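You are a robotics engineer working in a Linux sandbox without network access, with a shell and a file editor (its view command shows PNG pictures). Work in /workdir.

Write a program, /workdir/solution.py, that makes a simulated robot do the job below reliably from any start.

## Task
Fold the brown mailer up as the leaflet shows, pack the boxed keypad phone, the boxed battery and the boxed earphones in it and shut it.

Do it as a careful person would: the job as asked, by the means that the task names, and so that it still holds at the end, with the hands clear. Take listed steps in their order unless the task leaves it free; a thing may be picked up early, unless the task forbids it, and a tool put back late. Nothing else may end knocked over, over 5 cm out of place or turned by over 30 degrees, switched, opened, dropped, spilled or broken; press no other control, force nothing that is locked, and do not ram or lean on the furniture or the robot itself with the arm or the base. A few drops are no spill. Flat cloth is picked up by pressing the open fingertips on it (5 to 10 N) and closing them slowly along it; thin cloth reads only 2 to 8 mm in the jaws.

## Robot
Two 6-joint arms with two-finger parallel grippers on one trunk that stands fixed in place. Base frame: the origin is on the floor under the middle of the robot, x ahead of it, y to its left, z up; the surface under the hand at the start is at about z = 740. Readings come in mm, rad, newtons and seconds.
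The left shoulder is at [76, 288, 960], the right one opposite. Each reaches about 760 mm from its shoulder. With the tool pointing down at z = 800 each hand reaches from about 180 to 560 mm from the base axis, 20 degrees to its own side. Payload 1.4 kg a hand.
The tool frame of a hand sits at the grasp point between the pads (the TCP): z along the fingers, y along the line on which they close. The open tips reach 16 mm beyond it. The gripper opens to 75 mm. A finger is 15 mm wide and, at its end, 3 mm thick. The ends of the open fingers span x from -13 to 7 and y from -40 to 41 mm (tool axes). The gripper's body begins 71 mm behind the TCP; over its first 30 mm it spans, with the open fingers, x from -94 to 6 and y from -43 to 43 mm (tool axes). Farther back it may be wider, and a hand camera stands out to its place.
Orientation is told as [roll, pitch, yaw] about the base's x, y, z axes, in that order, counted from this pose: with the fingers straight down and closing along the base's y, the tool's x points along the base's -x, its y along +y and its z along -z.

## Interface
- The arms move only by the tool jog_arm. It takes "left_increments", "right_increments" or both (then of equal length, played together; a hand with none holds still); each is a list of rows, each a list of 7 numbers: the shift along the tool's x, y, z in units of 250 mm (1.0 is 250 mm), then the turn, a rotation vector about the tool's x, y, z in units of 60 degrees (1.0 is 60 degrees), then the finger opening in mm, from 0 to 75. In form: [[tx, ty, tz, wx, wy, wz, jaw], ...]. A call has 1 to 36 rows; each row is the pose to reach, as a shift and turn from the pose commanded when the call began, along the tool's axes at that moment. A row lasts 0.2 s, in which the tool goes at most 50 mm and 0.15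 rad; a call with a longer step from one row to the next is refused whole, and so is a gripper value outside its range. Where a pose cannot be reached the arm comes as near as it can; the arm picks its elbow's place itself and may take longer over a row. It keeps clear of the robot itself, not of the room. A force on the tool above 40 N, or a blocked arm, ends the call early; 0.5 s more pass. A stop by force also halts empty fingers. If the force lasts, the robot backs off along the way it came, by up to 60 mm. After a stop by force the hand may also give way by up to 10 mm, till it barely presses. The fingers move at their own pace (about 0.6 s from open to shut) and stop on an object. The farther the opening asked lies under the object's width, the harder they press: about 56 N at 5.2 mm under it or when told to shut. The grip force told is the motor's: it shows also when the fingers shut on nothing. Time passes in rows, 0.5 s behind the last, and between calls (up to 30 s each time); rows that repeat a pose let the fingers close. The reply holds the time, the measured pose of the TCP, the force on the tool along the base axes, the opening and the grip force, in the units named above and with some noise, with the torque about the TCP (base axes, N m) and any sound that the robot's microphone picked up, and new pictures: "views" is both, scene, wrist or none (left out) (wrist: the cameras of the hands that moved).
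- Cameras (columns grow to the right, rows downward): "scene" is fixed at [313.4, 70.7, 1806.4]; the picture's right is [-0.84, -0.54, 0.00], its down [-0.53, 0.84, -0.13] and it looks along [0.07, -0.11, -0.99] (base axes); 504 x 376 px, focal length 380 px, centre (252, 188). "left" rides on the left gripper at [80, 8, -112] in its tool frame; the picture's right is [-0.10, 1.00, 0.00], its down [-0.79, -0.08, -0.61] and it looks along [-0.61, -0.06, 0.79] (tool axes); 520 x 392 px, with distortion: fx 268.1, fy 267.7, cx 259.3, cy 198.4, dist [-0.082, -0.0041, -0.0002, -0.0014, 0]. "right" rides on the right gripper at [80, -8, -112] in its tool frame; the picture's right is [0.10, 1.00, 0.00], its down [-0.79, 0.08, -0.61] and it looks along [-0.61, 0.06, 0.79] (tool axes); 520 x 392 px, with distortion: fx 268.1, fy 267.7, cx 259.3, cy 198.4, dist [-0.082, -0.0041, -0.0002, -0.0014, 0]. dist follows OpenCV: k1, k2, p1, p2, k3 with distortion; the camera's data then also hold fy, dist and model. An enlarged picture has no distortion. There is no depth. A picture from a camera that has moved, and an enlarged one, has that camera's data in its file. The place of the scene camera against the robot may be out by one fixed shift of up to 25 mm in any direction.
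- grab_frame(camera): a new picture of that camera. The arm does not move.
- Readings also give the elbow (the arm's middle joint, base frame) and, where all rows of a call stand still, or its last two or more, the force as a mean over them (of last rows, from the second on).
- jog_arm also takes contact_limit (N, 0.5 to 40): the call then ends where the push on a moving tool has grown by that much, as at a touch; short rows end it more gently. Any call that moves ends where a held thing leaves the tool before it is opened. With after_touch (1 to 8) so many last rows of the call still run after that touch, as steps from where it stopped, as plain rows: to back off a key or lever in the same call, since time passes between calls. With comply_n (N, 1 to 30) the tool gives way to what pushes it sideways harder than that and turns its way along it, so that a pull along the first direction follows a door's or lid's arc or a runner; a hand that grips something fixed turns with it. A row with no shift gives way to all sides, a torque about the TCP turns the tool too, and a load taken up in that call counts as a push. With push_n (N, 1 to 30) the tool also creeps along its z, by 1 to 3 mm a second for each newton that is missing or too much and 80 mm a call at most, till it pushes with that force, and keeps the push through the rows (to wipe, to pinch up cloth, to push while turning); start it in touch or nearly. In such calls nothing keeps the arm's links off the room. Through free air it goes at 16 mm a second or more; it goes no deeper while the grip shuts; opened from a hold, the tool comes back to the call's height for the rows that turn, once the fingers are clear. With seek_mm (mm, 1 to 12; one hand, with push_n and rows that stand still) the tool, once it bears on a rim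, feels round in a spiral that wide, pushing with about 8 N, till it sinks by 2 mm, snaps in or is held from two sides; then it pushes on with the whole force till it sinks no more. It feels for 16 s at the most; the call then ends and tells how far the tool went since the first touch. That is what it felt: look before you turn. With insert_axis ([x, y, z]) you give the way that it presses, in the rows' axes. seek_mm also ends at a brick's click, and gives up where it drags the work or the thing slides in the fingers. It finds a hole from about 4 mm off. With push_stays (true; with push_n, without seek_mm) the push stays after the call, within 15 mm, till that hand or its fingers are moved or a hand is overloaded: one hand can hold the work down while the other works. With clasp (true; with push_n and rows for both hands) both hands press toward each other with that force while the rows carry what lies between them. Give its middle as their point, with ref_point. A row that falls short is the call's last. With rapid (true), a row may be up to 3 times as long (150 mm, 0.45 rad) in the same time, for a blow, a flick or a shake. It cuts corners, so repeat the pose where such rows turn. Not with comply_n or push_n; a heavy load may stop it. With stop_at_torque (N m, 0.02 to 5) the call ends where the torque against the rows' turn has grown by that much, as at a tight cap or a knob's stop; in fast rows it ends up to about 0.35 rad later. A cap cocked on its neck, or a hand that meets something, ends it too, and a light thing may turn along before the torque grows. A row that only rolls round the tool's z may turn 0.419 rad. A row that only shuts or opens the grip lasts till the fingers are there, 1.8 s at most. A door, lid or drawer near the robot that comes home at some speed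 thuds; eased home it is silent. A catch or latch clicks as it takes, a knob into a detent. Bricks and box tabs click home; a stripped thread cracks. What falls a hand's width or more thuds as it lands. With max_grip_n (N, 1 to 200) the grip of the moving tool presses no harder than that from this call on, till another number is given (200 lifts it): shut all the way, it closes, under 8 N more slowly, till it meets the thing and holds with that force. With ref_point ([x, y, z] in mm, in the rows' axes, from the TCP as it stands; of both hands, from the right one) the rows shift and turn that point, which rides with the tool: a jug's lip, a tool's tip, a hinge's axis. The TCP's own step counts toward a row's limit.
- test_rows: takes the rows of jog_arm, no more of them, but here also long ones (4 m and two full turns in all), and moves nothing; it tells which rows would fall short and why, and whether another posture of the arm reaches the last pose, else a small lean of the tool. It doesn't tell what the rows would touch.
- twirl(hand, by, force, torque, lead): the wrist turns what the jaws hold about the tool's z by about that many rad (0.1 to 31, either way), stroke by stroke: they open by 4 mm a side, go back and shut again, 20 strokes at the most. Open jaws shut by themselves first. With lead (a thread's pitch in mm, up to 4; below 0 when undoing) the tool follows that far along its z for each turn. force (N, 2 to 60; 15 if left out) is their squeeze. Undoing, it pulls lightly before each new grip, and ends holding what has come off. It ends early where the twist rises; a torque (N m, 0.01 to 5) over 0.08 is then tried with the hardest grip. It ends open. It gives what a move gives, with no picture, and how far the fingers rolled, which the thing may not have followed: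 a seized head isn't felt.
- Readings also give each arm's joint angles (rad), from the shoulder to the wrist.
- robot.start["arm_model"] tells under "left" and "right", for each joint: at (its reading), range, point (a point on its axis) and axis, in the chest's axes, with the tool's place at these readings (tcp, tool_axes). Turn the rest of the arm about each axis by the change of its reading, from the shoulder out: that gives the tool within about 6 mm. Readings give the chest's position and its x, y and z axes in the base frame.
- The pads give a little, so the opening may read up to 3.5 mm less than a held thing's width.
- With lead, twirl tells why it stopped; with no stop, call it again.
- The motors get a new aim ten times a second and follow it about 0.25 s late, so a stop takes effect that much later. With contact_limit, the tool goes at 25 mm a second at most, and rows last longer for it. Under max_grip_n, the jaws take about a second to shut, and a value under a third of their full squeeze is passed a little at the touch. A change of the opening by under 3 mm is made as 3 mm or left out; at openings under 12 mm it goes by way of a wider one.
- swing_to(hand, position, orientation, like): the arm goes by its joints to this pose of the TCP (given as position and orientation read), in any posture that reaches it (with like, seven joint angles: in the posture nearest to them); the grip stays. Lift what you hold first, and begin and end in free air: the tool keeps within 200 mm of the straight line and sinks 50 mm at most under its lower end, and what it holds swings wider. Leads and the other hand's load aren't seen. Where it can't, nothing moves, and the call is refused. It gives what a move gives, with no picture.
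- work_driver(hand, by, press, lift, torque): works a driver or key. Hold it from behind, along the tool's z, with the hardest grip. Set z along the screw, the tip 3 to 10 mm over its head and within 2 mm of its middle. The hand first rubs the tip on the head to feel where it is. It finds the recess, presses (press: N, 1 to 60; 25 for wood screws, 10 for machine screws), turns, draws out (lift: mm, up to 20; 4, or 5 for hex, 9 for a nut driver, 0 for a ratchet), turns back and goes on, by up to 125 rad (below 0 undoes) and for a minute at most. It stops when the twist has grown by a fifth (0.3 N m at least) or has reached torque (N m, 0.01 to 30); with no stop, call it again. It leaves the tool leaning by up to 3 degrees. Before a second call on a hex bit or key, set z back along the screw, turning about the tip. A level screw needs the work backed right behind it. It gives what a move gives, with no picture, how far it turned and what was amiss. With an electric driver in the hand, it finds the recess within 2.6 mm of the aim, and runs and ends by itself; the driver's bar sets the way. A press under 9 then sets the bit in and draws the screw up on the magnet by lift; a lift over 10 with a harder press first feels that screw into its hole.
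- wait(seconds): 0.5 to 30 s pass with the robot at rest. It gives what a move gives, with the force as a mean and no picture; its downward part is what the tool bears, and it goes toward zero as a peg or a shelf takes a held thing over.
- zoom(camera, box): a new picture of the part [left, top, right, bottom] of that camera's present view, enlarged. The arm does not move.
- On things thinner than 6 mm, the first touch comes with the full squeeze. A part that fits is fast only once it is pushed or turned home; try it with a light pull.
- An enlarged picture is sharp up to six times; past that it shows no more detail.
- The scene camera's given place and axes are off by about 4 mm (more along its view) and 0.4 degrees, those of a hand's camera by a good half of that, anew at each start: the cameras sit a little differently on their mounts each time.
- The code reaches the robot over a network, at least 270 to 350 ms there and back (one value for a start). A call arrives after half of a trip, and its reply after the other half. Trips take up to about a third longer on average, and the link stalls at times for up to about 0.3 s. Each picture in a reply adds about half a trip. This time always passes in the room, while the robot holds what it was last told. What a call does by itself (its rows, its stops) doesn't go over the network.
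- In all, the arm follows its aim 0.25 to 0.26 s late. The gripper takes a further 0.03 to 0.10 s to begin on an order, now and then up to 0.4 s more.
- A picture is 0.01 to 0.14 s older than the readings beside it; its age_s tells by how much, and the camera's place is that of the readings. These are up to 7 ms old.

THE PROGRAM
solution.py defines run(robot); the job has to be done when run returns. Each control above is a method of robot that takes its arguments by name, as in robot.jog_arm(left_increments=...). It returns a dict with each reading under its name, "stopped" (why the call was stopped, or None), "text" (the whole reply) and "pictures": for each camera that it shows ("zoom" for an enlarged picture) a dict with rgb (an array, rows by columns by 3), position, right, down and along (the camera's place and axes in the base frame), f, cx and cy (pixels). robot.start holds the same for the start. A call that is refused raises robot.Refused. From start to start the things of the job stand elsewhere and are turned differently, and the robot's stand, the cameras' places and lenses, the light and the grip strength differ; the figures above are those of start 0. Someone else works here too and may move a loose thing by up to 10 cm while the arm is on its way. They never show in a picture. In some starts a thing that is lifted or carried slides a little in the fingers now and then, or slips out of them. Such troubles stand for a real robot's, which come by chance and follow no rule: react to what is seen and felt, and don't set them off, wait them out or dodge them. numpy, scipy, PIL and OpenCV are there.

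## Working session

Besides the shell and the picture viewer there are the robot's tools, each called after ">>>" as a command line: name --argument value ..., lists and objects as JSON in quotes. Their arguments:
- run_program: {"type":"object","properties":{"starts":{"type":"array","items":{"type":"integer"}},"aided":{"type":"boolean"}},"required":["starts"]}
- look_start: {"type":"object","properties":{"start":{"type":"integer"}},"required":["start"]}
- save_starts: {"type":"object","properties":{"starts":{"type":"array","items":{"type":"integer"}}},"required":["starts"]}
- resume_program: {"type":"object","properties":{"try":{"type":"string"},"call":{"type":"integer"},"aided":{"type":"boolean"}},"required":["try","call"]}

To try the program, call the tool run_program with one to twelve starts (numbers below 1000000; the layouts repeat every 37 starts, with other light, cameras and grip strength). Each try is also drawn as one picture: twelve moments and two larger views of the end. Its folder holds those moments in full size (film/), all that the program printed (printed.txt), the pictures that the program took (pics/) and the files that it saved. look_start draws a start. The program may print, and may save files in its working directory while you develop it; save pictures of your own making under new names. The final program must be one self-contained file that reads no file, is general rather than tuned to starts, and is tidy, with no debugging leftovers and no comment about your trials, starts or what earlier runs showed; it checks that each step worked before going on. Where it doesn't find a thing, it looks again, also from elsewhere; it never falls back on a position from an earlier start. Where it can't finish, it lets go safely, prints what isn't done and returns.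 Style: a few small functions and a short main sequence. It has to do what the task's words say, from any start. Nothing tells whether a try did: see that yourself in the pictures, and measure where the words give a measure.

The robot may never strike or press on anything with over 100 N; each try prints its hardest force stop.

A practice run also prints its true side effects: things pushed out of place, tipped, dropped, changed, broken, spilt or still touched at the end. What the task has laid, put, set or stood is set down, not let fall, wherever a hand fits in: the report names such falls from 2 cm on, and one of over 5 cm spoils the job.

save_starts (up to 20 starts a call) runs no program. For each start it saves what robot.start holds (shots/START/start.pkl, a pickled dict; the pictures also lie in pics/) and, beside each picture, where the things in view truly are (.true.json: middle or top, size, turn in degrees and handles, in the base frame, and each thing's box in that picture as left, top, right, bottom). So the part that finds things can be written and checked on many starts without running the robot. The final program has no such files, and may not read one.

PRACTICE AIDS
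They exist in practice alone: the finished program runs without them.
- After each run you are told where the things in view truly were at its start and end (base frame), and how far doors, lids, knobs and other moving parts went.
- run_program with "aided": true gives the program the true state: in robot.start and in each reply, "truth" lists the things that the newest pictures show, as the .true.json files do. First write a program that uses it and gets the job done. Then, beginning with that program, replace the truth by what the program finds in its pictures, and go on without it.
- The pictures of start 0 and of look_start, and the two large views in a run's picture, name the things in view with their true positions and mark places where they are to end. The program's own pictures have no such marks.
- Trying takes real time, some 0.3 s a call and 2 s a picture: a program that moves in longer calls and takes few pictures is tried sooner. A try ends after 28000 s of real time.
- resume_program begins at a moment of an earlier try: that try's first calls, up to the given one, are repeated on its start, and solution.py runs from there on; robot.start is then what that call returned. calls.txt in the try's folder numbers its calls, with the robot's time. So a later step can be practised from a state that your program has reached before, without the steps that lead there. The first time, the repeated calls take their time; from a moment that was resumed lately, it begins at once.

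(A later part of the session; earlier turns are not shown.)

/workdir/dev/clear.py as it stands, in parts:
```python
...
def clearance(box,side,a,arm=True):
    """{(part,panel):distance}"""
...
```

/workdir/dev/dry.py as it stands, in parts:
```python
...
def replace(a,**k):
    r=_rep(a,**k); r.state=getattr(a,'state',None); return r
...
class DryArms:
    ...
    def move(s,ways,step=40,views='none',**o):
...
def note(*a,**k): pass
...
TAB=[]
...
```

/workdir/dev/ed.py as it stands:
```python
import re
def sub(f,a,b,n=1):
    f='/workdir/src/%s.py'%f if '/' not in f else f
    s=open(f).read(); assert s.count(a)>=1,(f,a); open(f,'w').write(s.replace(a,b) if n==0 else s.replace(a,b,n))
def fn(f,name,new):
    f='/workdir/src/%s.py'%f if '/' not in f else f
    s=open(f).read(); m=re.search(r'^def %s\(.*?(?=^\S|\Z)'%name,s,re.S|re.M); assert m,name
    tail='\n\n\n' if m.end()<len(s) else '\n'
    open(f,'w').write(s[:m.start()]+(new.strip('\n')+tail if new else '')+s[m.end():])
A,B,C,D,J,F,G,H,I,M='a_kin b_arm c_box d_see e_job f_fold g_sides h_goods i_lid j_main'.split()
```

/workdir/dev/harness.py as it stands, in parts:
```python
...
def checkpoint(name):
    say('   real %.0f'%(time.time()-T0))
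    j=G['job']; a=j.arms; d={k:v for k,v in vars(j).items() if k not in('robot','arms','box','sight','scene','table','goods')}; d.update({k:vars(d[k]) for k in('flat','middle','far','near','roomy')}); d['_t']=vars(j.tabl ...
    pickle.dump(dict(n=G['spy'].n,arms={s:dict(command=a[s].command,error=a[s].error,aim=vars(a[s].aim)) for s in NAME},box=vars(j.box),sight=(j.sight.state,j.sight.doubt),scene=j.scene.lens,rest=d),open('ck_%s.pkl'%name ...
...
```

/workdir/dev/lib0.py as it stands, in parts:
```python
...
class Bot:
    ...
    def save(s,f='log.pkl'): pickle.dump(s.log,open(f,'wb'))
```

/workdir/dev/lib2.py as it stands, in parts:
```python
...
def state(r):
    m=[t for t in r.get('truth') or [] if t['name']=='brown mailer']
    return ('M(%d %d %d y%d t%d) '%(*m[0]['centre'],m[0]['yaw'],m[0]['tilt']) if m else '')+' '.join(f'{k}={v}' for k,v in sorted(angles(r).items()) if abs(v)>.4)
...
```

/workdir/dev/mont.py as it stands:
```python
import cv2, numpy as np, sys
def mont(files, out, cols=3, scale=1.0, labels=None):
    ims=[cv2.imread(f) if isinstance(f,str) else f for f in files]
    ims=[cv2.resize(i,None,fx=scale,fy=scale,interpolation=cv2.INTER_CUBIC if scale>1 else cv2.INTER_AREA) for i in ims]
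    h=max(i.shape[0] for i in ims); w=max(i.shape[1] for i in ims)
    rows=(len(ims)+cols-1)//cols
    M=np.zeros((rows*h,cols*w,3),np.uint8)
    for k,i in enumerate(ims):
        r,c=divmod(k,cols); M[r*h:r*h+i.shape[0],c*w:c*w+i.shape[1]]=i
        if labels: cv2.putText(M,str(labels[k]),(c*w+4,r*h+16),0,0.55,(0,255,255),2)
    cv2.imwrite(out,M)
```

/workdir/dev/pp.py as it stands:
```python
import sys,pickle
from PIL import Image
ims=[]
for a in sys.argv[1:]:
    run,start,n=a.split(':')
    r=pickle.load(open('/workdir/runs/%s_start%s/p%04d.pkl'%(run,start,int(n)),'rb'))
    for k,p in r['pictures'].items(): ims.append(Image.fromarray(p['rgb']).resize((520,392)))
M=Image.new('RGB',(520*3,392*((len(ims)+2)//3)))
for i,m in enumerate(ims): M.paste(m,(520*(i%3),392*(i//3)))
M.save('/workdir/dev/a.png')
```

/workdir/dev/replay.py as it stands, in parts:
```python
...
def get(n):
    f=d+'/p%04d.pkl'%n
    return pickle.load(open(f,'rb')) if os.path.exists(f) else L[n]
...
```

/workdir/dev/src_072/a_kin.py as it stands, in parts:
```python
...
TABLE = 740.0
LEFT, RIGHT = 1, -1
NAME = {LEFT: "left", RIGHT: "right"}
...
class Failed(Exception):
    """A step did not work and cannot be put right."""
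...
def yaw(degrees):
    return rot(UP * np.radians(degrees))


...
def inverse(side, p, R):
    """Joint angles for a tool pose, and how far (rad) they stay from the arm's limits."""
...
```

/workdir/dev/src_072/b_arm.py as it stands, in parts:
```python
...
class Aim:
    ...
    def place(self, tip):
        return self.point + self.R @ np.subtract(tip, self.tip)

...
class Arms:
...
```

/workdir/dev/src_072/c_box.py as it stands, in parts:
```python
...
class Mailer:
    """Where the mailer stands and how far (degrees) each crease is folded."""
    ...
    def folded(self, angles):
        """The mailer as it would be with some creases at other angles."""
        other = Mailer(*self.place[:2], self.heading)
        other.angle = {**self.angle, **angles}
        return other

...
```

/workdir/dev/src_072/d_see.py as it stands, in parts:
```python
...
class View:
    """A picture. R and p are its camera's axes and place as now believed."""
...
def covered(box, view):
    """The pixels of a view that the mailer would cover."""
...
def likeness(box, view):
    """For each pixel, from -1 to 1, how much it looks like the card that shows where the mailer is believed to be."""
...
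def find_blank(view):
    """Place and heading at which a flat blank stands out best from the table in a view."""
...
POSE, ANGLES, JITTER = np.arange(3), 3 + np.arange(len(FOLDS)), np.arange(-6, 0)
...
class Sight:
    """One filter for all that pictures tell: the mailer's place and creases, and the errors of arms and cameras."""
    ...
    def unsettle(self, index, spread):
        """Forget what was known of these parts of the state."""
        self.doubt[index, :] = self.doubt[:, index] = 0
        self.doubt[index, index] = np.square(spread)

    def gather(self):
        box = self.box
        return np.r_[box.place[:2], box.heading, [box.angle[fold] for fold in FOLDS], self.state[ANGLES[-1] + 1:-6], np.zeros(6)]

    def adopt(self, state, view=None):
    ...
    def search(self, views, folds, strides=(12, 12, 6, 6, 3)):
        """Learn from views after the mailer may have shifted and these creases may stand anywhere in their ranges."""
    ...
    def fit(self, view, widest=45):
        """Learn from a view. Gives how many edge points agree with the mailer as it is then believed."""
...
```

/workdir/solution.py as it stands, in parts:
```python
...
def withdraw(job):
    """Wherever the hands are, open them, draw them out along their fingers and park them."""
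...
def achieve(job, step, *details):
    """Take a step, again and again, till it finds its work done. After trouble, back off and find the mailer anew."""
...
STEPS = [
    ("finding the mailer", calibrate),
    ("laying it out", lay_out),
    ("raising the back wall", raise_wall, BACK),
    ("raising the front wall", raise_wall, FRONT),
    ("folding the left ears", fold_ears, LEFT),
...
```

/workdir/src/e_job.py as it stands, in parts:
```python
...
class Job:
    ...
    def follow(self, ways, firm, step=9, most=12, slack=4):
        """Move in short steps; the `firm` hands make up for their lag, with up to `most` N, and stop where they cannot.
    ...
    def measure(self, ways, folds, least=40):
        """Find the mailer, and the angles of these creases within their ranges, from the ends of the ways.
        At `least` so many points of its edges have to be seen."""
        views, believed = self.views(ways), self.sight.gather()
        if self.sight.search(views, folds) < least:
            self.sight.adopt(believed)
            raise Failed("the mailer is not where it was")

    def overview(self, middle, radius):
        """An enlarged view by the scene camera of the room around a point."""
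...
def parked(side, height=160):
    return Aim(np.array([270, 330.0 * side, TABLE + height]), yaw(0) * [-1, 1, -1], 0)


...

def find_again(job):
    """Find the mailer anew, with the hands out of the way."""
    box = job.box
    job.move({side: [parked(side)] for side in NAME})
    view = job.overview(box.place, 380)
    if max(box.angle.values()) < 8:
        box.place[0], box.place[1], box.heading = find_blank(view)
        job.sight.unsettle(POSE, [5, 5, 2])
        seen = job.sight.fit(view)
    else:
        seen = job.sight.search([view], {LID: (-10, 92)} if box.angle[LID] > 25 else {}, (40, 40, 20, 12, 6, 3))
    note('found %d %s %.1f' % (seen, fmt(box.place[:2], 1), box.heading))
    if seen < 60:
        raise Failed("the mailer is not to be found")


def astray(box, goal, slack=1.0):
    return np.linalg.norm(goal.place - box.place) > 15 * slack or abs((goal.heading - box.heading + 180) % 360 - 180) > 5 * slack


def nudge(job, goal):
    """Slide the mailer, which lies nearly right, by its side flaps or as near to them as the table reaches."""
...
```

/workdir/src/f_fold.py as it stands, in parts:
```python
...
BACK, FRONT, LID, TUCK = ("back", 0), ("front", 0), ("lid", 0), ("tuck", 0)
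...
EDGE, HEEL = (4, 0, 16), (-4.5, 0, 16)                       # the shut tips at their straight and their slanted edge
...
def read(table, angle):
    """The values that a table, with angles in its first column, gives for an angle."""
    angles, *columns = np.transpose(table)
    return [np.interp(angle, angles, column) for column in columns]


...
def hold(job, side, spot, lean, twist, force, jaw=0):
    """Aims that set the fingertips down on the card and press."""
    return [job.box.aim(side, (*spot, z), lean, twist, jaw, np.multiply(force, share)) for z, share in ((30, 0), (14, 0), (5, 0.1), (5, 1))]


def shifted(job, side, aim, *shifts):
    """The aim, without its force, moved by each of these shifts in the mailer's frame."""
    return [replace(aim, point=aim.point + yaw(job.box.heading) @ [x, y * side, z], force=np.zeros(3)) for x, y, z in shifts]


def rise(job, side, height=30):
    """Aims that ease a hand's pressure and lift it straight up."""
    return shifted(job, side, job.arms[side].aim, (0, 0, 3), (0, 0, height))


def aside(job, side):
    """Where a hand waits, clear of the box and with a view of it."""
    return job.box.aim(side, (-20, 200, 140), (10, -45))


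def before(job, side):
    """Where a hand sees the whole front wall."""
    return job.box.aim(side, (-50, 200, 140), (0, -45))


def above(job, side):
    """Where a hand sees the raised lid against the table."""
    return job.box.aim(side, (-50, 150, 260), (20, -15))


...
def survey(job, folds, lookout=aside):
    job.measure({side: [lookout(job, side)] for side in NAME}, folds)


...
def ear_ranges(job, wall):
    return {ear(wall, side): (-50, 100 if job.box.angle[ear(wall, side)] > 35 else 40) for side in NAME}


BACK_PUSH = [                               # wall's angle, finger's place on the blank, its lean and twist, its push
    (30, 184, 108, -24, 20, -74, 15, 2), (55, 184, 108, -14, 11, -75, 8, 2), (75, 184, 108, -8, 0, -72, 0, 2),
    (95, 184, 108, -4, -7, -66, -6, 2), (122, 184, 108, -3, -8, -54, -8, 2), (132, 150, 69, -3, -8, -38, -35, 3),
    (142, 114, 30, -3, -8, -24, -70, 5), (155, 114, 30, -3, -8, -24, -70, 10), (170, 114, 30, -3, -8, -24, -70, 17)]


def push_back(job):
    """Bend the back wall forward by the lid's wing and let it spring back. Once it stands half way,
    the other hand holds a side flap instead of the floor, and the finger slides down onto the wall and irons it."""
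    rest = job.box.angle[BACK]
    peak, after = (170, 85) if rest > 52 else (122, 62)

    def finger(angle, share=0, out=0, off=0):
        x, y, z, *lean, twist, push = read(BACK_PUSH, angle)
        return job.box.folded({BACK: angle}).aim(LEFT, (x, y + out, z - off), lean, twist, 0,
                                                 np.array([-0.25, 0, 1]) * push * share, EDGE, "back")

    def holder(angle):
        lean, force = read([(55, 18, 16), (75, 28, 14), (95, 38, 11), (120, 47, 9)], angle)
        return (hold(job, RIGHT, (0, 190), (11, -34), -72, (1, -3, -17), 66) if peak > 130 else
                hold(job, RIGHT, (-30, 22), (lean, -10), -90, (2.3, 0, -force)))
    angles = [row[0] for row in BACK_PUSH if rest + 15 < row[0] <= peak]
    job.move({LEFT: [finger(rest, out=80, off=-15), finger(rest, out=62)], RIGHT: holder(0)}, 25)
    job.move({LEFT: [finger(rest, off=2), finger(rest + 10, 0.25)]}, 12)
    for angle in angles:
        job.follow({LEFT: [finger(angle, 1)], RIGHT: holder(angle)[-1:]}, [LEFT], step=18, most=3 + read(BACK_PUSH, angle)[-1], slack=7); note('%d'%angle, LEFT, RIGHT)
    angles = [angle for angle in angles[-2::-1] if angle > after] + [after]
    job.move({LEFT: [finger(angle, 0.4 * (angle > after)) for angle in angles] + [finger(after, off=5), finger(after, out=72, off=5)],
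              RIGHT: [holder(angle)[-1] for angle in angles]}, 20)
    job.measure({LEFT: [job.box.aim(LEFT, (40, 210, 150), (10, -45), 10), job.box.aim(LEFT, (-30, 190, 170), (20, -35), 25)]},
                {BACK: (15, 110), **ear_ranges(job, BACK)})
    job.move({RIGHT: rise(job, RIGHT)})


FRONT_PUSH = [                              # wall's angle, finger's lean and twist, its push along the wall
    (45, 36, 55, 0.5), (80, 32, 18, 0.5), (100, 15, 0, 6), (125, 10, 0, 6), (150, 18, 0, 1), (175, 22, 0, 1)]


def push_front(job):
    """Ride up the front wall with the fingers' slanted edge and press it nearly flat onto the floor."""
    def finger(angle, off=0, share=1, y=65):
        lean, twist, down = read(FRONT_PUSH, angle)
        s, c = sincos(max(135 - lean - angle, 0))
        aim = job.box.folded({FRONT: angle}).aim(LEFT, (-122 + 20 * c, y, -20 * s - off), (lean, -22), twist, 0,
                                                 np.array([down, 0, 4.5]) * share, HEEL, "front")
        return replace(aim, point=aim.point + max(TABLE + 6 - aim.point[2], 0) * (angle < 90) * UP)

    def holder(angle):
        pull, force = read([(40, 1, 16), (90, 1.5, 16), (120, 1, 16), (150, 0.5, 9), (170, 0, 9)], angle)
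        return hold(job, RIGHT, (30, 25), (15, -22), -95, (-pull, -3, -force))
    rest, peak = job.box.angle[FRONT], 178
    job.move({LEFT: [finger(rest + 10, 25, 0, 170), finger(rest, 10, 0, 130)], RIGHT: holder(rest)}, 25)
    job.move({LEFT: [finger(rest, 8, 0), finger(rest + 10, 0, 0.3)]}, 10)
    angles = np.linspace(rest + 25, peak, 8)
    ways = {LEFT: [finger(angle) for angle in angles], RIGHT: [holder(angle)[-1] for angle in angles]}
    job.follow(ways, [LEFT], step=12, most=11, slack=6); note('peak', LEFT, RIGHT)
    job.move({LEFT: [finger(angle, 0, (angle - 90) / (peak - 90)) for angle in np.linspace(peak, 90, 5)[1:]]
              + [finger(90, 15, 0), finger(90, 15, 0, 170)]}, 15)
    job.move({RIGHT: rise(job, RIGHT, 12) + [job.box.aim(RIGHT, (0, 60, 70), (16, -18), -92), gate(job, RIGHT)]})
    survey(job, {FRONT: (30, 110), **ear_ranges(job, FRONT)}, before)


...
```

```bash
cd /workdir; cat > dev/x36.py <<'E'
def main(job):
    b=job.box; fake_goods(job,int(o.get('k',0)))
    if 'tab' in o: _d.TAB.append(job.table)
    b.place=np.array([348,11,TABLE]); b.heading=20; b.angle[BACK]=86
    print(job.far.place,job.far.heading,job.middle.place,job.flat.place)
    job.move({s:[before(job,s)] for s in NAME}); nudge(job,job.far)
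E
./dry x36 k=10 tab=1 | cut -c1-220; sed -n 1,200p dev/dry.py | cut -c1-200
```

```text
[462.    4.8 740. ] 0.0 [400.    4.8 740. ] [400.    4.8 740. ]
rows 49 aims 14
import sys,glob,inspect,copy,os
sys.path.insert(0,'/workdir/dev')
for _f in sorted(glob.glob('/workdir/src/*.py')): exec(compile(open(_f).read(),_f,'exec'))
exec(open('/workdir/dev/clear.py').read())
from mont import mont
np.set_printoptions(precision=2,suppress=True,linewidth=200)
_aim=Mailer.aim
def _aim2(s,*a,**k):
    r=_aim(s,*a,**k); r.state=dict(s.angle) if getattr(s,'copy',0) else None; return r
_fo=Mailer.folded
def _fo2(s,a):
    r=_fo(s,a); r.copy=1; return r
Mailer.folded=_fo2
Mailer.aim=_aim2
_rep=replace
def replace(a,**k):
    r=_rep(a,**k); r.state=getattr(a,'state',None); return r
def fmt(v,d=0): return '('+' '.join('%.*f'%(d,x) for x in v)+')'
class DryArm:
    def __init__(s,side): s.side=side; s.aim=Aim(np.array([300,250.*side,960]),np.diag([-1.,1,-1]),75); s.width=3; s.squeeze=0; s.name=NAME[side]
    def tip(s): return s.aim.point
    def force(s): return np.array(s.aim.force,float)
class DryArms:
    def __init__(s,box,quiet=False): s.arm={k:DryArm(k) for k in NAME}; s.box=box; s.state=dict(box.angle); s.quiet=quiet; s.shots=[]; s.reply={'stopped':None,'text':''}; s.all=[]; s.rowcount=0; s.cli
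    def __getitem__(s,k): return s.arm[k]
    def move(s,ways,step=40,views='none',**o):
        line=[f for f in inspect.stack(0)[1:5] if f.function not in('move','look','follow')][0]; b=copy.copy(s.box); W={};M={k:(9,0) for k in ways};D={k:0 for k in ways};G=(999,);TL={k:(0,0) for k in 
        for n in range(max(map(len,ways.values()))):
            legs={k:(s[k].aim,w[min(n,len(w)-1)]) for k,w in ways.items()}
            new=[getattr(w[n],'state',None) for w in ways.values() if n<len(w)]; new=[x for x in new if x]; st=dict(new[0]) if new else s.state
            if new: st={k:max((x[k] for x in new),key=lambda v:abs(v-s.box.angle[k])) for k in st}
            parts=max(gap((a.place(e.tip),a.R),(e.point,e.R),12,.15) for a,e in legs.values())
            s.rowcount+=max(gap((a.place(e.tip),a.R),(e.point,e.R),step,.125) for a,e in legs.values())
            for t in np.arange(1,parts+1)/parts:
                b.angle={k:s.state[k]+t*(st[k]-s.state[k]) for k in st}
                A={k:legs[k][0].toward(legs[k][1],t) if k in legs else s[k].aim for k in NAME}; A0=A; A={k:within_reach(k,A[k]) for k in A}; TL={k:max(TL[k],(np.degrees(np.linalg.norm(rotvec(A[k].R@A0
                G=min(G,armgap(QT[1],QT[-1],A[1].jaw,A[-1].jaw)+(n,))
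                for k in NAME:
                    if k in ways:
                        q=Q[k][0]; j=np.r_[q-LOW,HIGH-q]; M[k]=min(M[k],(Q[k][1],'%d:q%d'%(n,j.argmin()%6+1) if j.min()<=Q[k][1]+1e-6 else '%d:far'%n),key=lambda x:x[0]); D[k]=max(D[k],Q[k][2])
                        tr=trunk(k,q,A[k].jaw); a_,b_,r_,_=caps(k,q,A[k].jaw); Y[k]=max(Y[k],((np.maximum(wall_y(a_,k),wall_y(b_,k))+r_).max(),n))
                        if tr<float(os.environ.get("TR",15)): M[k]=min(M[k],(tr/1000-1,'%d:trunk'%n),key=lambda x:x[0])
                    for key,d in clearance(b,k,A[k]).items():
                        if d<{'tip':-1.6,'fing':1.5}.get(key[0],7) and d<W.get((k,)+key,(99,))[0]: W[(k,)+key]=(d,n)
            s.state=st
            for k in ways: s[k].aim=legs[k][1]
            s.all.append((b.place,b.heading,dict(st),{k:s[k].aim for k in NAME}))
        key='%s:%d'%(line.function,line.lineno)
        if not s.out or s.out[-1][0]!=key: s.out.append([key,{},0])
        rec=s.out[-1][1]; c=s.out[-1][2]; s.out[-1][2]+=len(max(ways.values(),key=len))
        def put(k,v,t):
            if v<rec.get(k,(1e9,))[0]: rec[k]=(v,t)
        for k in ways:
            if M[k][0]<.2: put((k,'m'),M[k][0],'%s m%.2f[%s+%d]'%(NAME[k][0],*M[k],c))
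            if Y[k][0]>float(os.environ.get('WIDE',405)): put((k,'y'),-Y[k][0],'%s wide%.0f@%d'%(NAME[k][0],Y[k][0],Y[k][1]+c))
            if TL[k][0]>1: put((k,'t'),-TL[k][0],'%s tilt%.0f@%d'%(NAME[k][0],TL[k][0],TL[k][1]+c))
            if D[k]>.16: put((k,'d'),-D[k],'%s dq%.2f'%(NAME[k][0],D[k]))
        if G[0]<28: put('g',G[0],'gap%d[%d,%d]@%d'%(*G[:3],G[3]+c))
        for k,v in W.items():
            if k[0] in ways and (v[0]<-4.5 or k[1] not in('tip','fing')): put((k[0],k[1].replace('tip','fing'),k[2]),v[0],'%s.%s-%s=%.0f@%d'%(NAME[k[0]][0],k[1],k[2],v[0],v[1]+c))
        return True
    def show(s,idx,out='/workdir/dev/a.png',views=((200,25),(270,5),(180,5)),**k):
        ims=[]
        for i in idx:
            b=copy.copy(s.box); b.place,b.heading,b.angle,A=s.all[i]; ims+=draw(b,A,views,**k)
        mont(ims,out,len(views) if len(views)>1 else 3)
def note(*a,**k): pass
def variant(side): return 1

TAB=[]
def wall_y(P,k): return P[:,1]*k if not TAB else ((P-TAB[0].middle)@yaw(TAB[0].heading))[:,1]*k
```

```bash
cd /workdir; python dev/pp.py 071:90:134 071:207:152 071:205:121 071:200:180; python dev/replay.py 071:207 2 138 153 lr bac lid wR beR 2>&1 | cut -c1-230
```

```text
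138 l aim(1 69 72) f(-1.1 -1.4 -2.2) tip(1 68 72) F(-0.8 -1.2 -1.2) w0 | r aim(-0 190 5) f(1.0 -3.0 -17.0) tip(-9 190 3) F(1.3 -3.1 -16.1) w65 | bac=131.5 lid=4.6 wR=0.1 beR=-0.7 M(398 -7) 1 t1
139 l aim(7 56 61) f(-1.2 -1.3 -2.9) tip(9 54 60) F(-1.6 -0.6 -1.3) w0 | r aim(-0 190 5) f(1.0 -3.0 -17.0) tip(-9 190 3) F(1.4 -3.1 -16.2) w65 | bac=133.4 lid=3.9 wR=0.1 beR=-0.7 M(398 -7) 1 t0
140 l aim(13 43 50) f(-1.5 -0.7 -2.9) tip(10 49 53) F(-1.4 -2.3 -3.9) w0 | r aim(-0 190 5) f(1.0 -3.0 -17.0) tip(-9 190 3) F(1.3 -3.1 -16.2) w65 | bac=136.2 lid=3.4 wR=0.1 beR=-1.8 M(398 -7) 1 t0
141 l aim(18 30 39) f(-1.4 -1.9 -4.9) tip(14 40 46) F(-0.9 -4.2 -8.4) w0 | r aim(-0 190 5) f(1.0 -3.0 -17.0) tip(-9 190 3) F(1.4 -3.1 -16.2) w66 | bac=138.8 lid=1.6 wR=0.1 beR=-4.7 M(398 -7) 1 t0
142 l aim(18 30 39) f(-0.9 -3.5 -7.1) tip(24 28 39) F(-1.6 -3.4 -6.5) w0 | r aim(-0 190 5) f(1.0 -3.0 -17.0) tip(-9 190 3) F(1.4 -3.1 -16.2) w65 | bac=138.3 lid=1.5 wR=0.1 beR=-6.7 M(398 -7) 1 t0
143 l aim(11 30 29) f(-1.3 -3.3 -12.4) tip(27 25 31) F(-2.5 -3.2 -12.0) w0 | r aim(-0 190 5) f(1.0 -3.0 -17.0) tip(-9 190 3) F(1.4 -3.1 -16.2) w65 | bac=141.3 lid=1.6 wR=0.1 beR=-9.5 M(398 -7) 1 t0
144 l aim(11 30 29) f(-2.8 -2.8 -12.1) tip(25 26 30) F(-3.9 -2.7 -11.5) w0 | r aim(-0 190 5) f(1.0 -3.0 -17.0) tip(-9 190 3) F(1.4 -3.1 -16.1) w65 | bac=142.7 lid=1.6 wR=0.1 beR=-13.0 M(398 -7) 1 t0
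145 l aim(11 30 29) f(-4.2 -2.5 -11.7) tip(23 26 30) F(-5.2 -2.3 -10.9) w0 | r aim(-0 190 5) f(1.0 -3.0 -17.0) tip(-9 190 3) F(1.4 -3.1 -16.1) w65 | bac=143.9 lid=1.6 wR=0.1 beR=-15.9 M(398 -7) 1 t0
146 l aim(11 30 29) f(-5.4 -2.0 -11.2) tip(22 26 29) F(-6.4 -1.7 -10.2) w0 | r aim(-0 190 5) f(1.0 -3.0 -17.0) tip(-9 190 3) F(1.4 -3.1 -16.1) w65 | bac=144.5 lid=1.6 wR=0.1 beR=-18.0 M(397 -7) 1 t0
147 l aim(6 30 15) f(-3.3 -1.6 -18.0) tip(20 28 25) F(-3.9 -2.8 -20.5) w0 | r aim(-0 190 5) f(1.0 -3.0 -17.0) tip(-9 190 3) F(1.3 -3.1 -16.0) w66 | bac=147.2 lid=1.6 wR=0.1 beR=-23.2 M(397 -7) 1 t0
148 l aim(6 30 15) f(-4.3 -2.1 -19.4) tip(19 28 24) F(-4.8 -3.1 -21.6) w0 | r aim(-0 190 5) f(1.0 -3.0 -17.0) tip(-9 190 3) F(1.3 -3.1 -16.0) w66 | bac=148.8 lid=1.6 wR=0.1 beR=-27.9 M(397 -7) 1 t0
149 l aim(6 30 15) f(-4.8 -2.3 -19.3) tip(18 28 23) F(-5.3 -3.2 -21.3) w0 | r aim(-0 190 5) f(1.0 -3.0 -17.0) tip(-9 190 3) F(1.3 -3.1 -16.0) w65 | bac=149.6 lid=1.6 wR=0.1 beR=-31.4 M(397 -7) 1 t0
150 l aim(6 30 15) f(-5.2 -2.5 -19.1) tip(17 28 23) F(-5.6 -3.4 -21.0) w0 | r aim(-0 190 5) f(1.0 -3.0 -17.0) tip(-9 190 3) F(1.3 -3.0 -15.9) w65 | bac=150.8 lid=1.6 wR=0.1 beR=-35.9 M(397 -7) 1 t0
151 l aim(82 180 125) f(0.0 0.0 0.0) tip(81 180 129) F(-0.1 -0.1 0.7) w0 | r aim(-0 190 5) f(1.0 -3.0 -17.0) tip(-9 189 3) F(1.2 -2.7 -15.8) w66 | bac=131.0 lid=None wR=1.3 beR=-17.6 M(389 -7) 4 t0
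152 l aim(-30 190 170) f(0.0 0.0 0.0) tip(-30 192 171) F(0.7 -1.3 -0.1) w0 | r aim(-0 190 5) f(1.0 -3.0 -17.0) tip(-9 189 3) F(1.2 -2.7 -15.8) w66 | bac=None lid=None wR=1.5 beR=-17.6 M(389 -7) 4 t0
153 l aim(-13 190 170) f(0.0 0.0 0.0) tip(-14 192 171) F(0.6 -1.2 0.1) w0 | r aim(2 191 35) f(0.0 -0.0 0.0) tip(-4 189 34) F(1.2 -0.1 -0.9) w66 | bac=None lid=None wR=1.4 beR=-17.6 M(389 -7) 3 t0
```

View /workdir/dev/a.png

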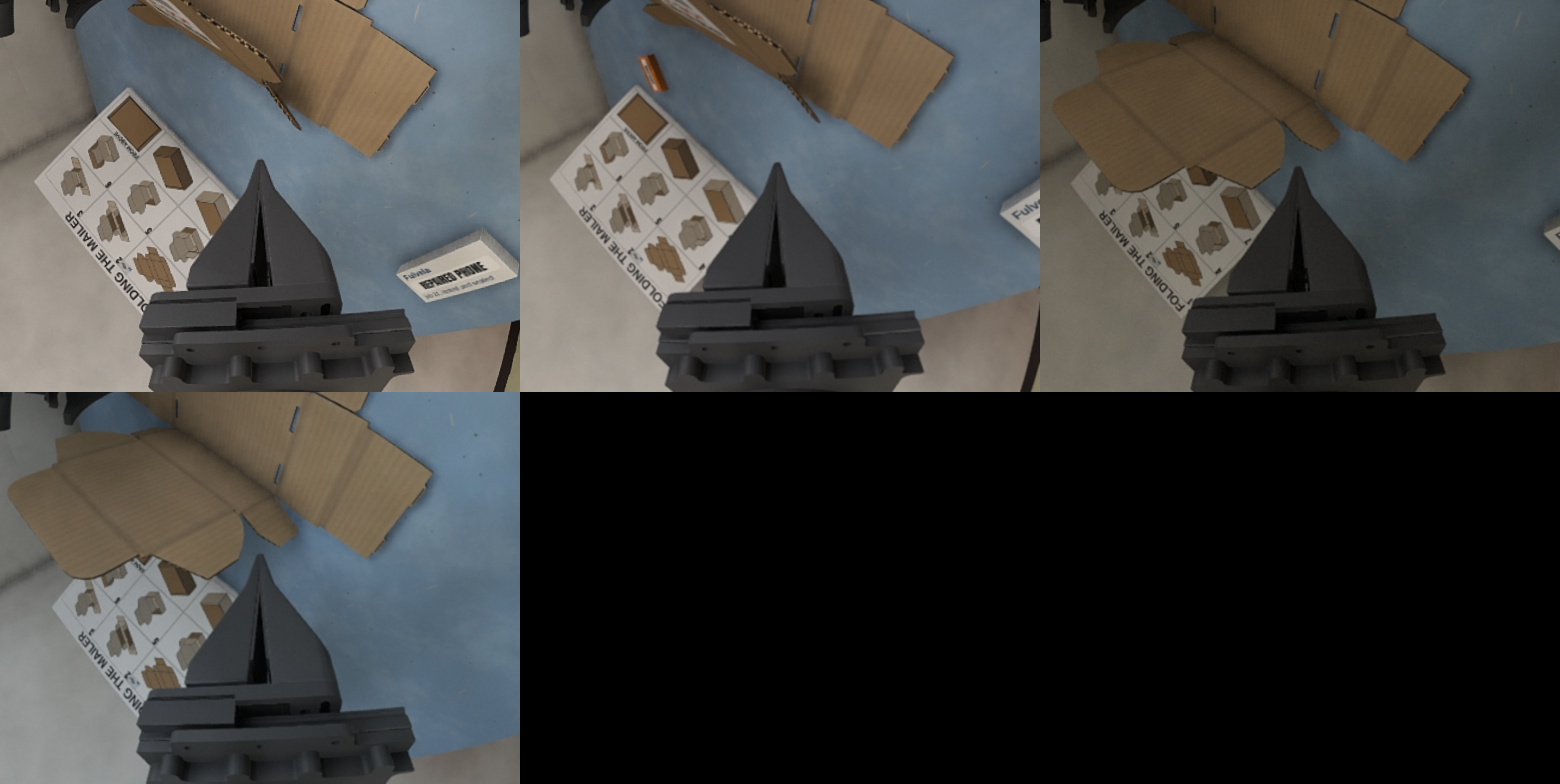

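```bash
cd /workdir; python dev/replay.py 071:210 2 185 198 l bac beR 2>&1 | cut -c1-200; cat > /tmp/t.py <<'E'
import sys; sys.path.insert(0,'/workdir/dev')
from dry import *
for y,lean in ((190,-34),(204,-34),(200,-40),(204,-40)):
    out={}
    for a in range(100,156,5):
        b=Mailer(400,0,0); b.angle[BACK]=a
        aim=b.aim(RIGHT,(0,y,5),(11,lean),-72,66)
        for k,d in clearance(b,RIGHT,aim).items():
            if k[0] not in('tip','fing') and d<out.get(k,(60,))[0]: out[k]=(round(d),a)
    print(y,lean,out,round(inverse(RIGHT,aim.place((0,0,0)),aim.R)[1],2))
for x,h in ((348,20),(340,25),(340,-20),(400,0),(325,2)):
    b=Mailer(x,11,h)
    for name,ps in dict(aside=((-20,200,140),(10,-45)),before=((-50,200,140),(0,-45)),above=((-50,150,260),(20,-15)),gate=((-10,170,110),(5,-28),-90)).items():
        r=[]
        for s in NAME:
          for lo in (0,300,320):
            aim=b.aim(s,*ps); aim.point[0]=max(aim.point[0],lo); r.append('%.2f'%inverse(s,aim.place((0,0,0)),aim.R)[1])
        print(x,h,name,r)
E
python /tmp/t.py
```

```text
185 l aim(1 69 72) f(-1.3 -0.7 -2.2) tip(-0 69 71) F(-1.3 -0.2 -2.0) w0 | bac=129.7 beR=7.2 M(449 -158) 7 t1
186 l aim(7 56 61) f(-1.3 -0.7 -2.8) tip(9 55 59) F(-1.6 -0.3 -2.0) w0 | bac=131.4 beR=5.6 M(449 -158) 7 t1
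187 l aim(13 43 50) f(-1.7 -0.3 -3.0) tip(14 49 49) F(-1.7 -1.4 -3.7) w0 | bac=134.1 beR=2.3 M(449 -158) 7 t0
188 l aim(18 30 39) f(-1.8 -1.2 -4.0) tip(15 29 46) F(-1.6 -1.2 -5.3) w0 | bac=135.4 beR=-1.2 M(449 -158) 7 t0
189 l aim(18 30 39) f(-1.2 -1.8 -5.5) tip(23 26 37) F(-2.3 -0.3 -3.6) w0 | bac=136.1 beR=-1.7 M(449 -158) 7 t0
190 l aim(11 30 29) f(-1.7 -0.7 -9.8) tip(30 27 25) F(-4.5 1.1 -6.5) w0 | bac=137.8 beR=-3.4 M(448 -158) 7 t0
191 l aim(11 30 29) f(-4.1 1.0 -7.3) tip(7 41 18) F(-4.2 0.4 -5.9) w0 | bac=136.2 beR=-4.0 M(422 -161) 14 t0
192 l aim(11 30 29) f(-4.0 0.2 -6.2) tip(5 43 18) F(-3.8 -0.9 -5.1) w0 | bac=135.3 beR=-1.6 M(419 -162) 15 t0
193 l aim(11 30 29) f(-3.7 -0.8 -5.3) tip(5 42 18) F(-3.6 -1.5 -3.9) w0 | bac=134.7 beR=-1.0 M(419 -162) 15 t0
194 l aim(6 30 15) f(-0.2 -1.7 -11.5) tip(20 40 0) F(-2.8 -0.9 -7.4) w0 | bac=128.1 beR=0.7 M(418 -162) 15 t0
195 l aim(6 30 15) f(-2.3 -1.2 -8.2) tip(19 39 1) F(-5.0 -0.6 -4.2) w0 | bac=128.1 beR=0.7 M(418 -162) 15 t0
196 l aim(6 30 15) f(-4.3 -0.9 -5.2) tip(10 39 3) F(-5.8 -0.5 -2.2) w0 | bac=127.1 beR=1.4 M(412 -164) 17 t0
197 l aim(6 30 15) f(-5.2 -0.9 -3.0) tip(-16 37 3) F(-3.3 -0.8 -0.8) w0 | bac=125.6 beR=3.5 M(390 -175) 24 t0
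198 l aim(82 180 125) f(0.0 0.0 0.0) tip(82 179 122) F(-0.4 1.0 0.2) w0 | bac=125.7 beR=3.7 M(390 -175) 24 t0
190 -34 {('cam', 'table'): (49, 155), ('body', 'wR'): (6, 125), ('motor', 'wR'): (47, 120), ('arm', 'wR'): (46, 120), ('body', 'lid'): (57, 125)} 0.82
204 -34 {('cam', 'table'): (49, 155), ('body', 'wR'): (19, 125)} 0.82
200 -40 {('body', 'table'): (57, 155), ('cam', 'table'): (33, 155), ('body', 'iR'): (57, 100), ('body', 'wR'): (27, 125)} 0.82
204 -40 {('body', 'table'): (57, 155), ('cam', 'table'): (33, 155), ('body', 'iR'): (58, 100), ('body', 'wR'): (31, 125)} 0.82
348 20 aside ['0.35', '0.47', '0.53', '0.43', '0.43', '0.43']
348 20 before ['0.39', '0.61', '0.68', '0.23', '0.23', '0.23']
348 20 above ['0.44', '0.51', '0.52', '0.46', '0.46', '0.46']
348 20 gate ['0.52', '0.58', '0.65', '0.44', '0.44', '0.44']
340 25 aside ['0.23', '0.40', '0.46', '0.31', '0.31', '0.31']
340 25 before ['0.26', '0.53', '0.60', '0.13', '0.13', '0.13']
340 25 above ['0.39', '0.49', '0.51', '0.42', '0.42', '0.42']
340 25 gate ['0.46', '0.58', '0.64', '0.35', '0.35', '0.35']
340 -20 aside ['0.38', '0.38', '0.38', '0.30', '0.44', '0.51']
340 -20 before ['0.20', '0.20', '0.20', '0.33', '0.58', '0.66']
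340 -20 above ['0.44', '0.44', '0.44', '0.44', '0.51', '0.52']
340 -20 gate ['0.38', '0.38', '0.38', '0.53', '0.61', '0.68']
400 0 aside ['0.74', '0.74', '0.74', '0.74', '0.74', '0.74']
400 0 before ['0.58', '0.58', '0.58', '0.66', '0.66', '0.66']
400 0 above ['0.52', '0.52', '0.52', '0.53', '0.53', '0.53']
400 0 gate ['0.77', '0.77', '0.77', '0.84', '0.84', '0.84']
325 2 aside ['0.72', '0.73', '0.74', '0.74', '0.74', '0.74']
325 2 before ['0.67', '0.67', '0.65', '0.68', '0.67', '0.65']
325 2 above ['0.48', '0.51', '0.52', '0.50', '0.52', '0.53']
325 2 gate ['0.68', '0.68', '0.72', '0.76', '0.76', '0.76']
```

```bash
cd /workdir/dev; cat > /tmp/e.py <<'E'
from ed import *
sub(F,"""    (142, 114, 30, -3, -8, -24, -70, 5), (155, 114, 30, -3, -8, -24, -70, 10), (170, 114, 30, -3, -8, -24, -70, 17)]
""","""    (142, 114, 30, -3, -8, -24, -70, 5)]
IRONING = [(142, 2.6, 6), (146, 3.5, 9), (150, 4.2, 12), (155, 4.8, 16), (160, 5.2, 21.5)]      # angle, push forward and down
""")
fn(F,'push_back','''
def push_back(job):
    """Bend the back wall forward by the lid's wing and let it spring back. Once it stands half way, the other hand holds
    a side flap instead of the floor, and the finger slides down onto the wall and irons it, steeply, so that nothing slides."""
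    rest = job.box.angle[BACK]
    ironing = rest > 52
    peak, after = (142, 85) if ironing else (122, 62)

    def finger(angle, share=0, out=0, off=0):
        x, y, z, *lean, twist, push = read(BACK_PUSH, angle)
        return job.box.folded({BACK: angle}).aim(LEFT, (x, y + out, z - off), lean, twist, 0,
                                                 np.array([-0.25, 0, 1]) * push * share, EDGE, "back")

    def holder(angle):
        lean, force = read([(55, 18, 16), (75, 28, 14), (95, 38, 11), (120, 47, 9)], angle)
        return (hold(job, RIGHT, (0, 204), (11, -35), -72, (1, -3, -17), 66) if ironing else
                hold(job, RIGHT, (-30, 22), (lean, -10), -90, (2.3, 0, -force)))
    angles = [row[0] for row in BACK_PUSH if rest + 15 < row[0] <= peak]
    job.move({LEFT: [finger(rest, out=80, off=-15), finger(rest, out=62)], RIGHT: holder(0)}, 25)
    job.move({LEFT: [finger(rest, off=2), finger(rest + 10, 0.25)]}, 12)
    for angle in angles:
        job.follow({LEFT: [finger(angle, 1)], RIGHT: holder(angle)[-1:]}, [LEFT], step=18, most=3 + read(BACK_PUSH, angle)[-1], slack=7); note('%d'%angle, LEFT, RIGHT)
    for angle, forward, down in IRONING * ironing:
        job.move({LEFT: [replace(finger(angle), force=yaw(job.box.heading) @ [-forward, -0.12 * down, -down])] * 3}, 8); note('iron%d'%angle, LEFT, RIGHT)
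    angles = [angle for angle in angles[::-1] if angle > after] + [after]
    job.move({LEFT: [finger(angle, 0.4 * (angle > after)) for angle in angles] + [finger(after, off=5), finger(after, out=72, off=5)],
              RIGHT: [holder(angle)[-1] for angle in angles]}, 20); note('off', LEFT, RIGHT)
    job.box.angle[BACK], folds = after, {BACK: (15, 110), **ear_ranges(job, BACK)}
    if ironing:
        job.move({RIGHT: shifted(job, RIGHT, job.arms[RIGHT].aim, (0, 0, 3), (0, 10, 40))})
        return survey(job, folds)
    job.measure({LEFT: [job.box.aim(LEFT, (40, 210, 150), (10, -45), 10), job.box.aim(LEFT, (-30, 190, 170), (20, -35), 25)]}, folds)
    job.move({RIGHT: rise(job, RIGHT)})
''')
sub(F,"""    survey(job, {FRONT: (30, 110), **ear_ranges(job, FRONT)}, before)""","""    job.box.angle[FRONT] = 85
    survey(job, {FRONT: (30, 110), **ear_ranges(job, FRONT)}, before)""")
sub(F,'''def aside(job, side):''','''def station(job, side, *posture):
    """An aim in free air beside the mailer, kept clear of the robot's chest."""
    aim = job.box.aim(side, *posture)
    aim.point[0] = max(aim.point[0], 315)
    return aim


def aside(job, side):''')
sub(F,"return job.box.aim(side, (-20, 200, 140), (10, -45))","return station(job, side, (-20, 200, 140), (10, -45))")
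sub(F,"return job.box.aim(side, (-50, 200, 140), (0, -45))","return station(job, side, (-50, 200, 140), (0, -45))")
sub(F,"return job.box.aim(side, (-50, 150, 260), (20, -15))","return station(job, side, (-50, 150, 260), (20, -15))")
fn(J,'find_again','''
def find_again(job):
    """Find the mailer anew, with the hands out of the way; if need be, with its end walls at any angle."""
    box = job.box
    job.move({side: [parked(side)] for side in NAME})
    view, believed = job.overview(box.place, 380), job.sight.gather()
    if max(box.angle.values()) < 8:
        box.place[0], box.place[1], box.heading = find_blank(view)
        job.sight.unsettle(POSE, [5, 5, 2])
        if job.sight.fit(view) >= 60:
            return
    for folds in ({LID: (-10, 92)} if box.angle[LID] > 25 else {}, {BACK: (0, 105), FRONT: (0, 105)}):
        job.sight.adopt(believed.copy())
        seen = job.sight.search([view], folds, (40, 40, 20, 12, 6, 3)); note('found %d' % seen)
        if seen >= 60:
            return
    job.sight.adopt(believed)
    raise Failed("the mailer is not to be found")
''')
E
PYTHONPATH=. python /tmp/e.py; cd ..; cat > /tmp/t.py <<'E'
import sys,json; sys.path.insert(0,'/workdir/dev')
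from dry import *
from PIL import Image
import pickle
def pic(f):
    d=json.load(open(f+'.json')); d['rgb']=np.array(Image.open(f+'.png').convert('RGB')); return d
r=pickle.load(open('/workdir/shots/0/start.pkl','rb'))
for f,pose in (('310/pics/162',(400,-3,3)),('306/pics/149',(400,5,2))):
  for back,folds in ((55,{}),(85,{}),(55,{BACK:(0,105),FRONT:(0,105)}),(0,{BACK:(0,105),FRONT:(0,105)})):
    arms=Arms(type('R',(),{'start':r})); box=Mailer(*pose); box.angle[BACK]=back
    S=Sight(arms,box); v=View(pic('/workdir/runs/072_start%s_zoom'%f))
    n=S.search([v],folds,(40,40,20,12,6,3)); print(f,back,len(folds),n,box.place,box.heading,box.angle[BACK],box.angle[FRONT])
E
OMP_NUM_THREADS=1 python /tmp/t.py & (./dry x23 k=10 tab=1 short=1 | grep -i "push_back\|survey" | cut -c1-200); wait
```

```text
310/pics/162 55 0 26 [310.02  -2.8  740.  ] -22.825535321824958 55.0 0.0
310/pics/162 85 0 33 [348.76 -15.56 740.  ] 7.243132768582938 84.99999999999883 2.2726223662764561e-13
310/pics/162 55 2 286 [398.24  -7.53 740.  ] 6.670451682678487 88.5903311094845 0.1954529174036981
310/pics/162 0 2 286 [398.24  -7.53 740.  ] 6.670451682678487 88.5903311094845 0.1954529174036981
306/pics/149 55 0 163 [334.06   8.91 740.  ] 20.47878609369955 55.0 -7.320176534434797e-12
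306/pics/149 85 0 258 [325.28   7.21 740.  ] 20.466037517871698 84.99999999999994 -8.266461014769406e-13
306/pics/149 55 2 258 [338.66  12.58 740.  ] 20.472947404910027 86.09452753008584 -1.6819581997448818
306/pics/149 0 2 258 [338.66  12.58 740.  ] 20.472947404910027 86.09452753008584 -1.6819581997448818
push_back:180 l wide414@0
push_back:181 l.body-table=5@0
push_back:187 l wide406@5
push_back:180 l wide414@0
push_back:187 l m0.18[6:q4+0]
```

```bash
cd /workdir; cat > /tmp/t2.py <<'E'
exec(open('/tmp/t.py').read().split('for f,pose')[0])
ims=[]
for f,pose in (('310/pics/162',(400,-3,3)),('306/pics/149',(400,5,2))):
    arms=Arms(type('R',(),{'start':r})); box=Mailer(*pose); box.angle[BACK]=85
    S=Sight(arms,box); v=View(pic('/workdir/runs/072_start%s_zoom'%f)); S.adopt(S.gather(),v)
    L=likeness(box,v); c=covered(box,v)
    card=c&(v.warmth>.25); print(np.percentile(v.warmth[card],[5,25,50,75,95]),np.percentile(v.green[card],[5,25,50,75,95]),v.rgb.shape)
    a=np.uint8(np.clip(np.dstack([-L,L,c*0.5]),0,1)*255); ims.append(cv2.resize(a,(640,480))); ims.append(cv2.resize(np.uint8(v.lens['rgb']),(640,480)))
Image.fromarray(np.vstack([np.hstack(ims[:2]),np.hstack(ims[2:])])).save('/workdir/dev/a.png')
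E
python /tmp/t2.py
```

```text
[0.39 0.43 0.45 0.46 0.47] [0.04 0.05 0.05 0.05 0.06] (376, 504, 3)
[0.39 0.45 0.48 0.5  0.52] [0.05 0.06 0.06 0.07 0.07] (376, 504, 3)
```

View /workdir/dev/a.png

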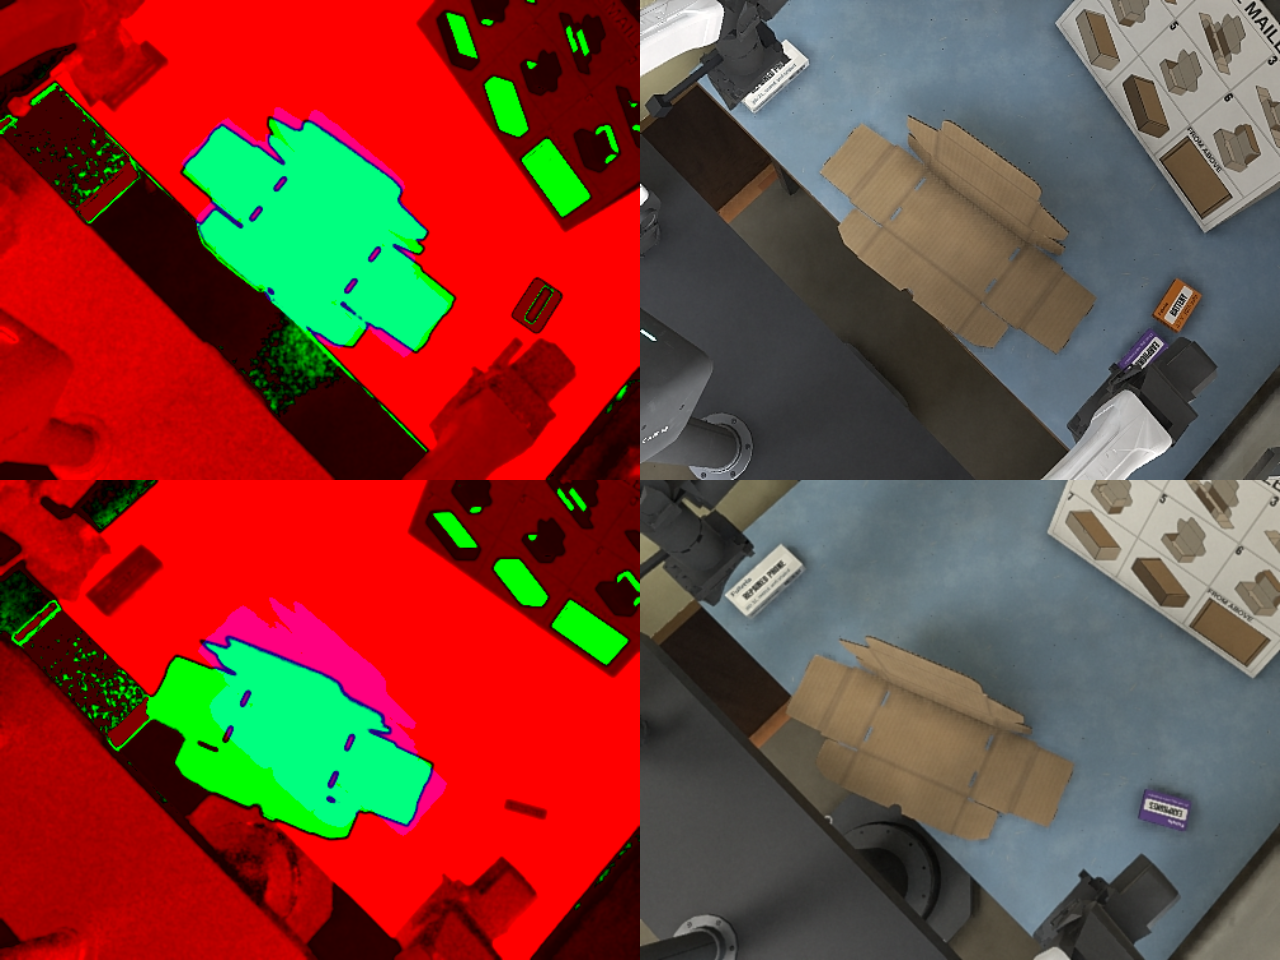

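```bash
cd /workdir; cat > /tmp/t2.py <<'E'
exec(open('/tmp/t.py').read().split('for f,pose')[0])
import dry as D
_f=Sight.fit
def f2(s,v,w=45):
    a=(s.box.place[:2].copy(),round(s.box.heading,1)); n=_f(s,v,w); print('   fit',w,a,'->',s.box.place[:2],round(s.box.heading,1),n,s.state[-12:-6]); return n
Sight.fit=f2
for f,pose in (('310/pics/162',(400,-3,3)),):
  for back in (85,55):
    arms=Arms(type('R',(),{'start':r})); box=Mailer(*pose); box.angle[BACK]=back
    S=Sight(arms,box); v=View(pic('/workdir/runs/072_start%s_zoom'%f)); S.adopt(S.gather(),v)
    L=likeness(box,v)
    for p in (pose,(398,-7.5,6.7),(349,-15,7),(360,-3,3)):
        b=Mailer(*p); b.angle[BACK]=back; print(p,L[covered(b,v)].sum())
    print(S.search([v],{},(40,40,20,12,6,3)))
E
python /tmp/t2.py
```

```text
(400, -3, 3) 19617.83515965334
(398, -7.5, 6.7) 20867.72488496911
(349, -15, 7) 14991.84305643618
(360, -3, 3) 16037.290998182041
   fit 14 (array([394.,  -9.]), np.float64(7.5)) -> [353.73 -14.59] 6.6 286 [40.27  5.59 15.   -0.01  0.06 -0.  ]
   fit 6 (array([353.73, -14.59]), np.float64(6.6)) -> [348.76 -15.56] 7.2 33 [ 4.97  0.97 -8.47 -0.   -0.   -0.  ]
33
(400, -3, 3) 13333.243134577162
(398, -7.5, 6.7) 14437.671193740454
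(349, -15, 7) 14419.841376919887
(360, -3, 3) 13755.8830335086
   fit 14 (array([311.,  -3.]), np.float64(-24.0)) -> [311.26  -1.72] -23.2 28 [-0.26 -1.28  2.03  0.   -0.   -0.  ]
   fit 6 (array([311.26,  -1.72]), np.float64(-23.2)) -> [310.02  -2.8 ] -22.8 26 [ 1.24  1.08 -1.85 -0.    0.   -0.  ]
26
```

```bash
cd /workdir; cat > dev/x37.py <<'E'

def main(job):
    for n,(name,*step) in enumerate(STEPS):
        if n>(3 if abs(job.table.heading)<30 else 99): break
        say('##',n,name)
        if not achieve(job,*step):
            withdraw(job); raise Failed(name)
        checkpoint('s%d'%n)
    print('DONE')
RESUME=None
LIMIT=900
E
./mk x37; cp solution.py dev/solution_073.py; cp -r src dev/src_073
```

```text
(no output)
```

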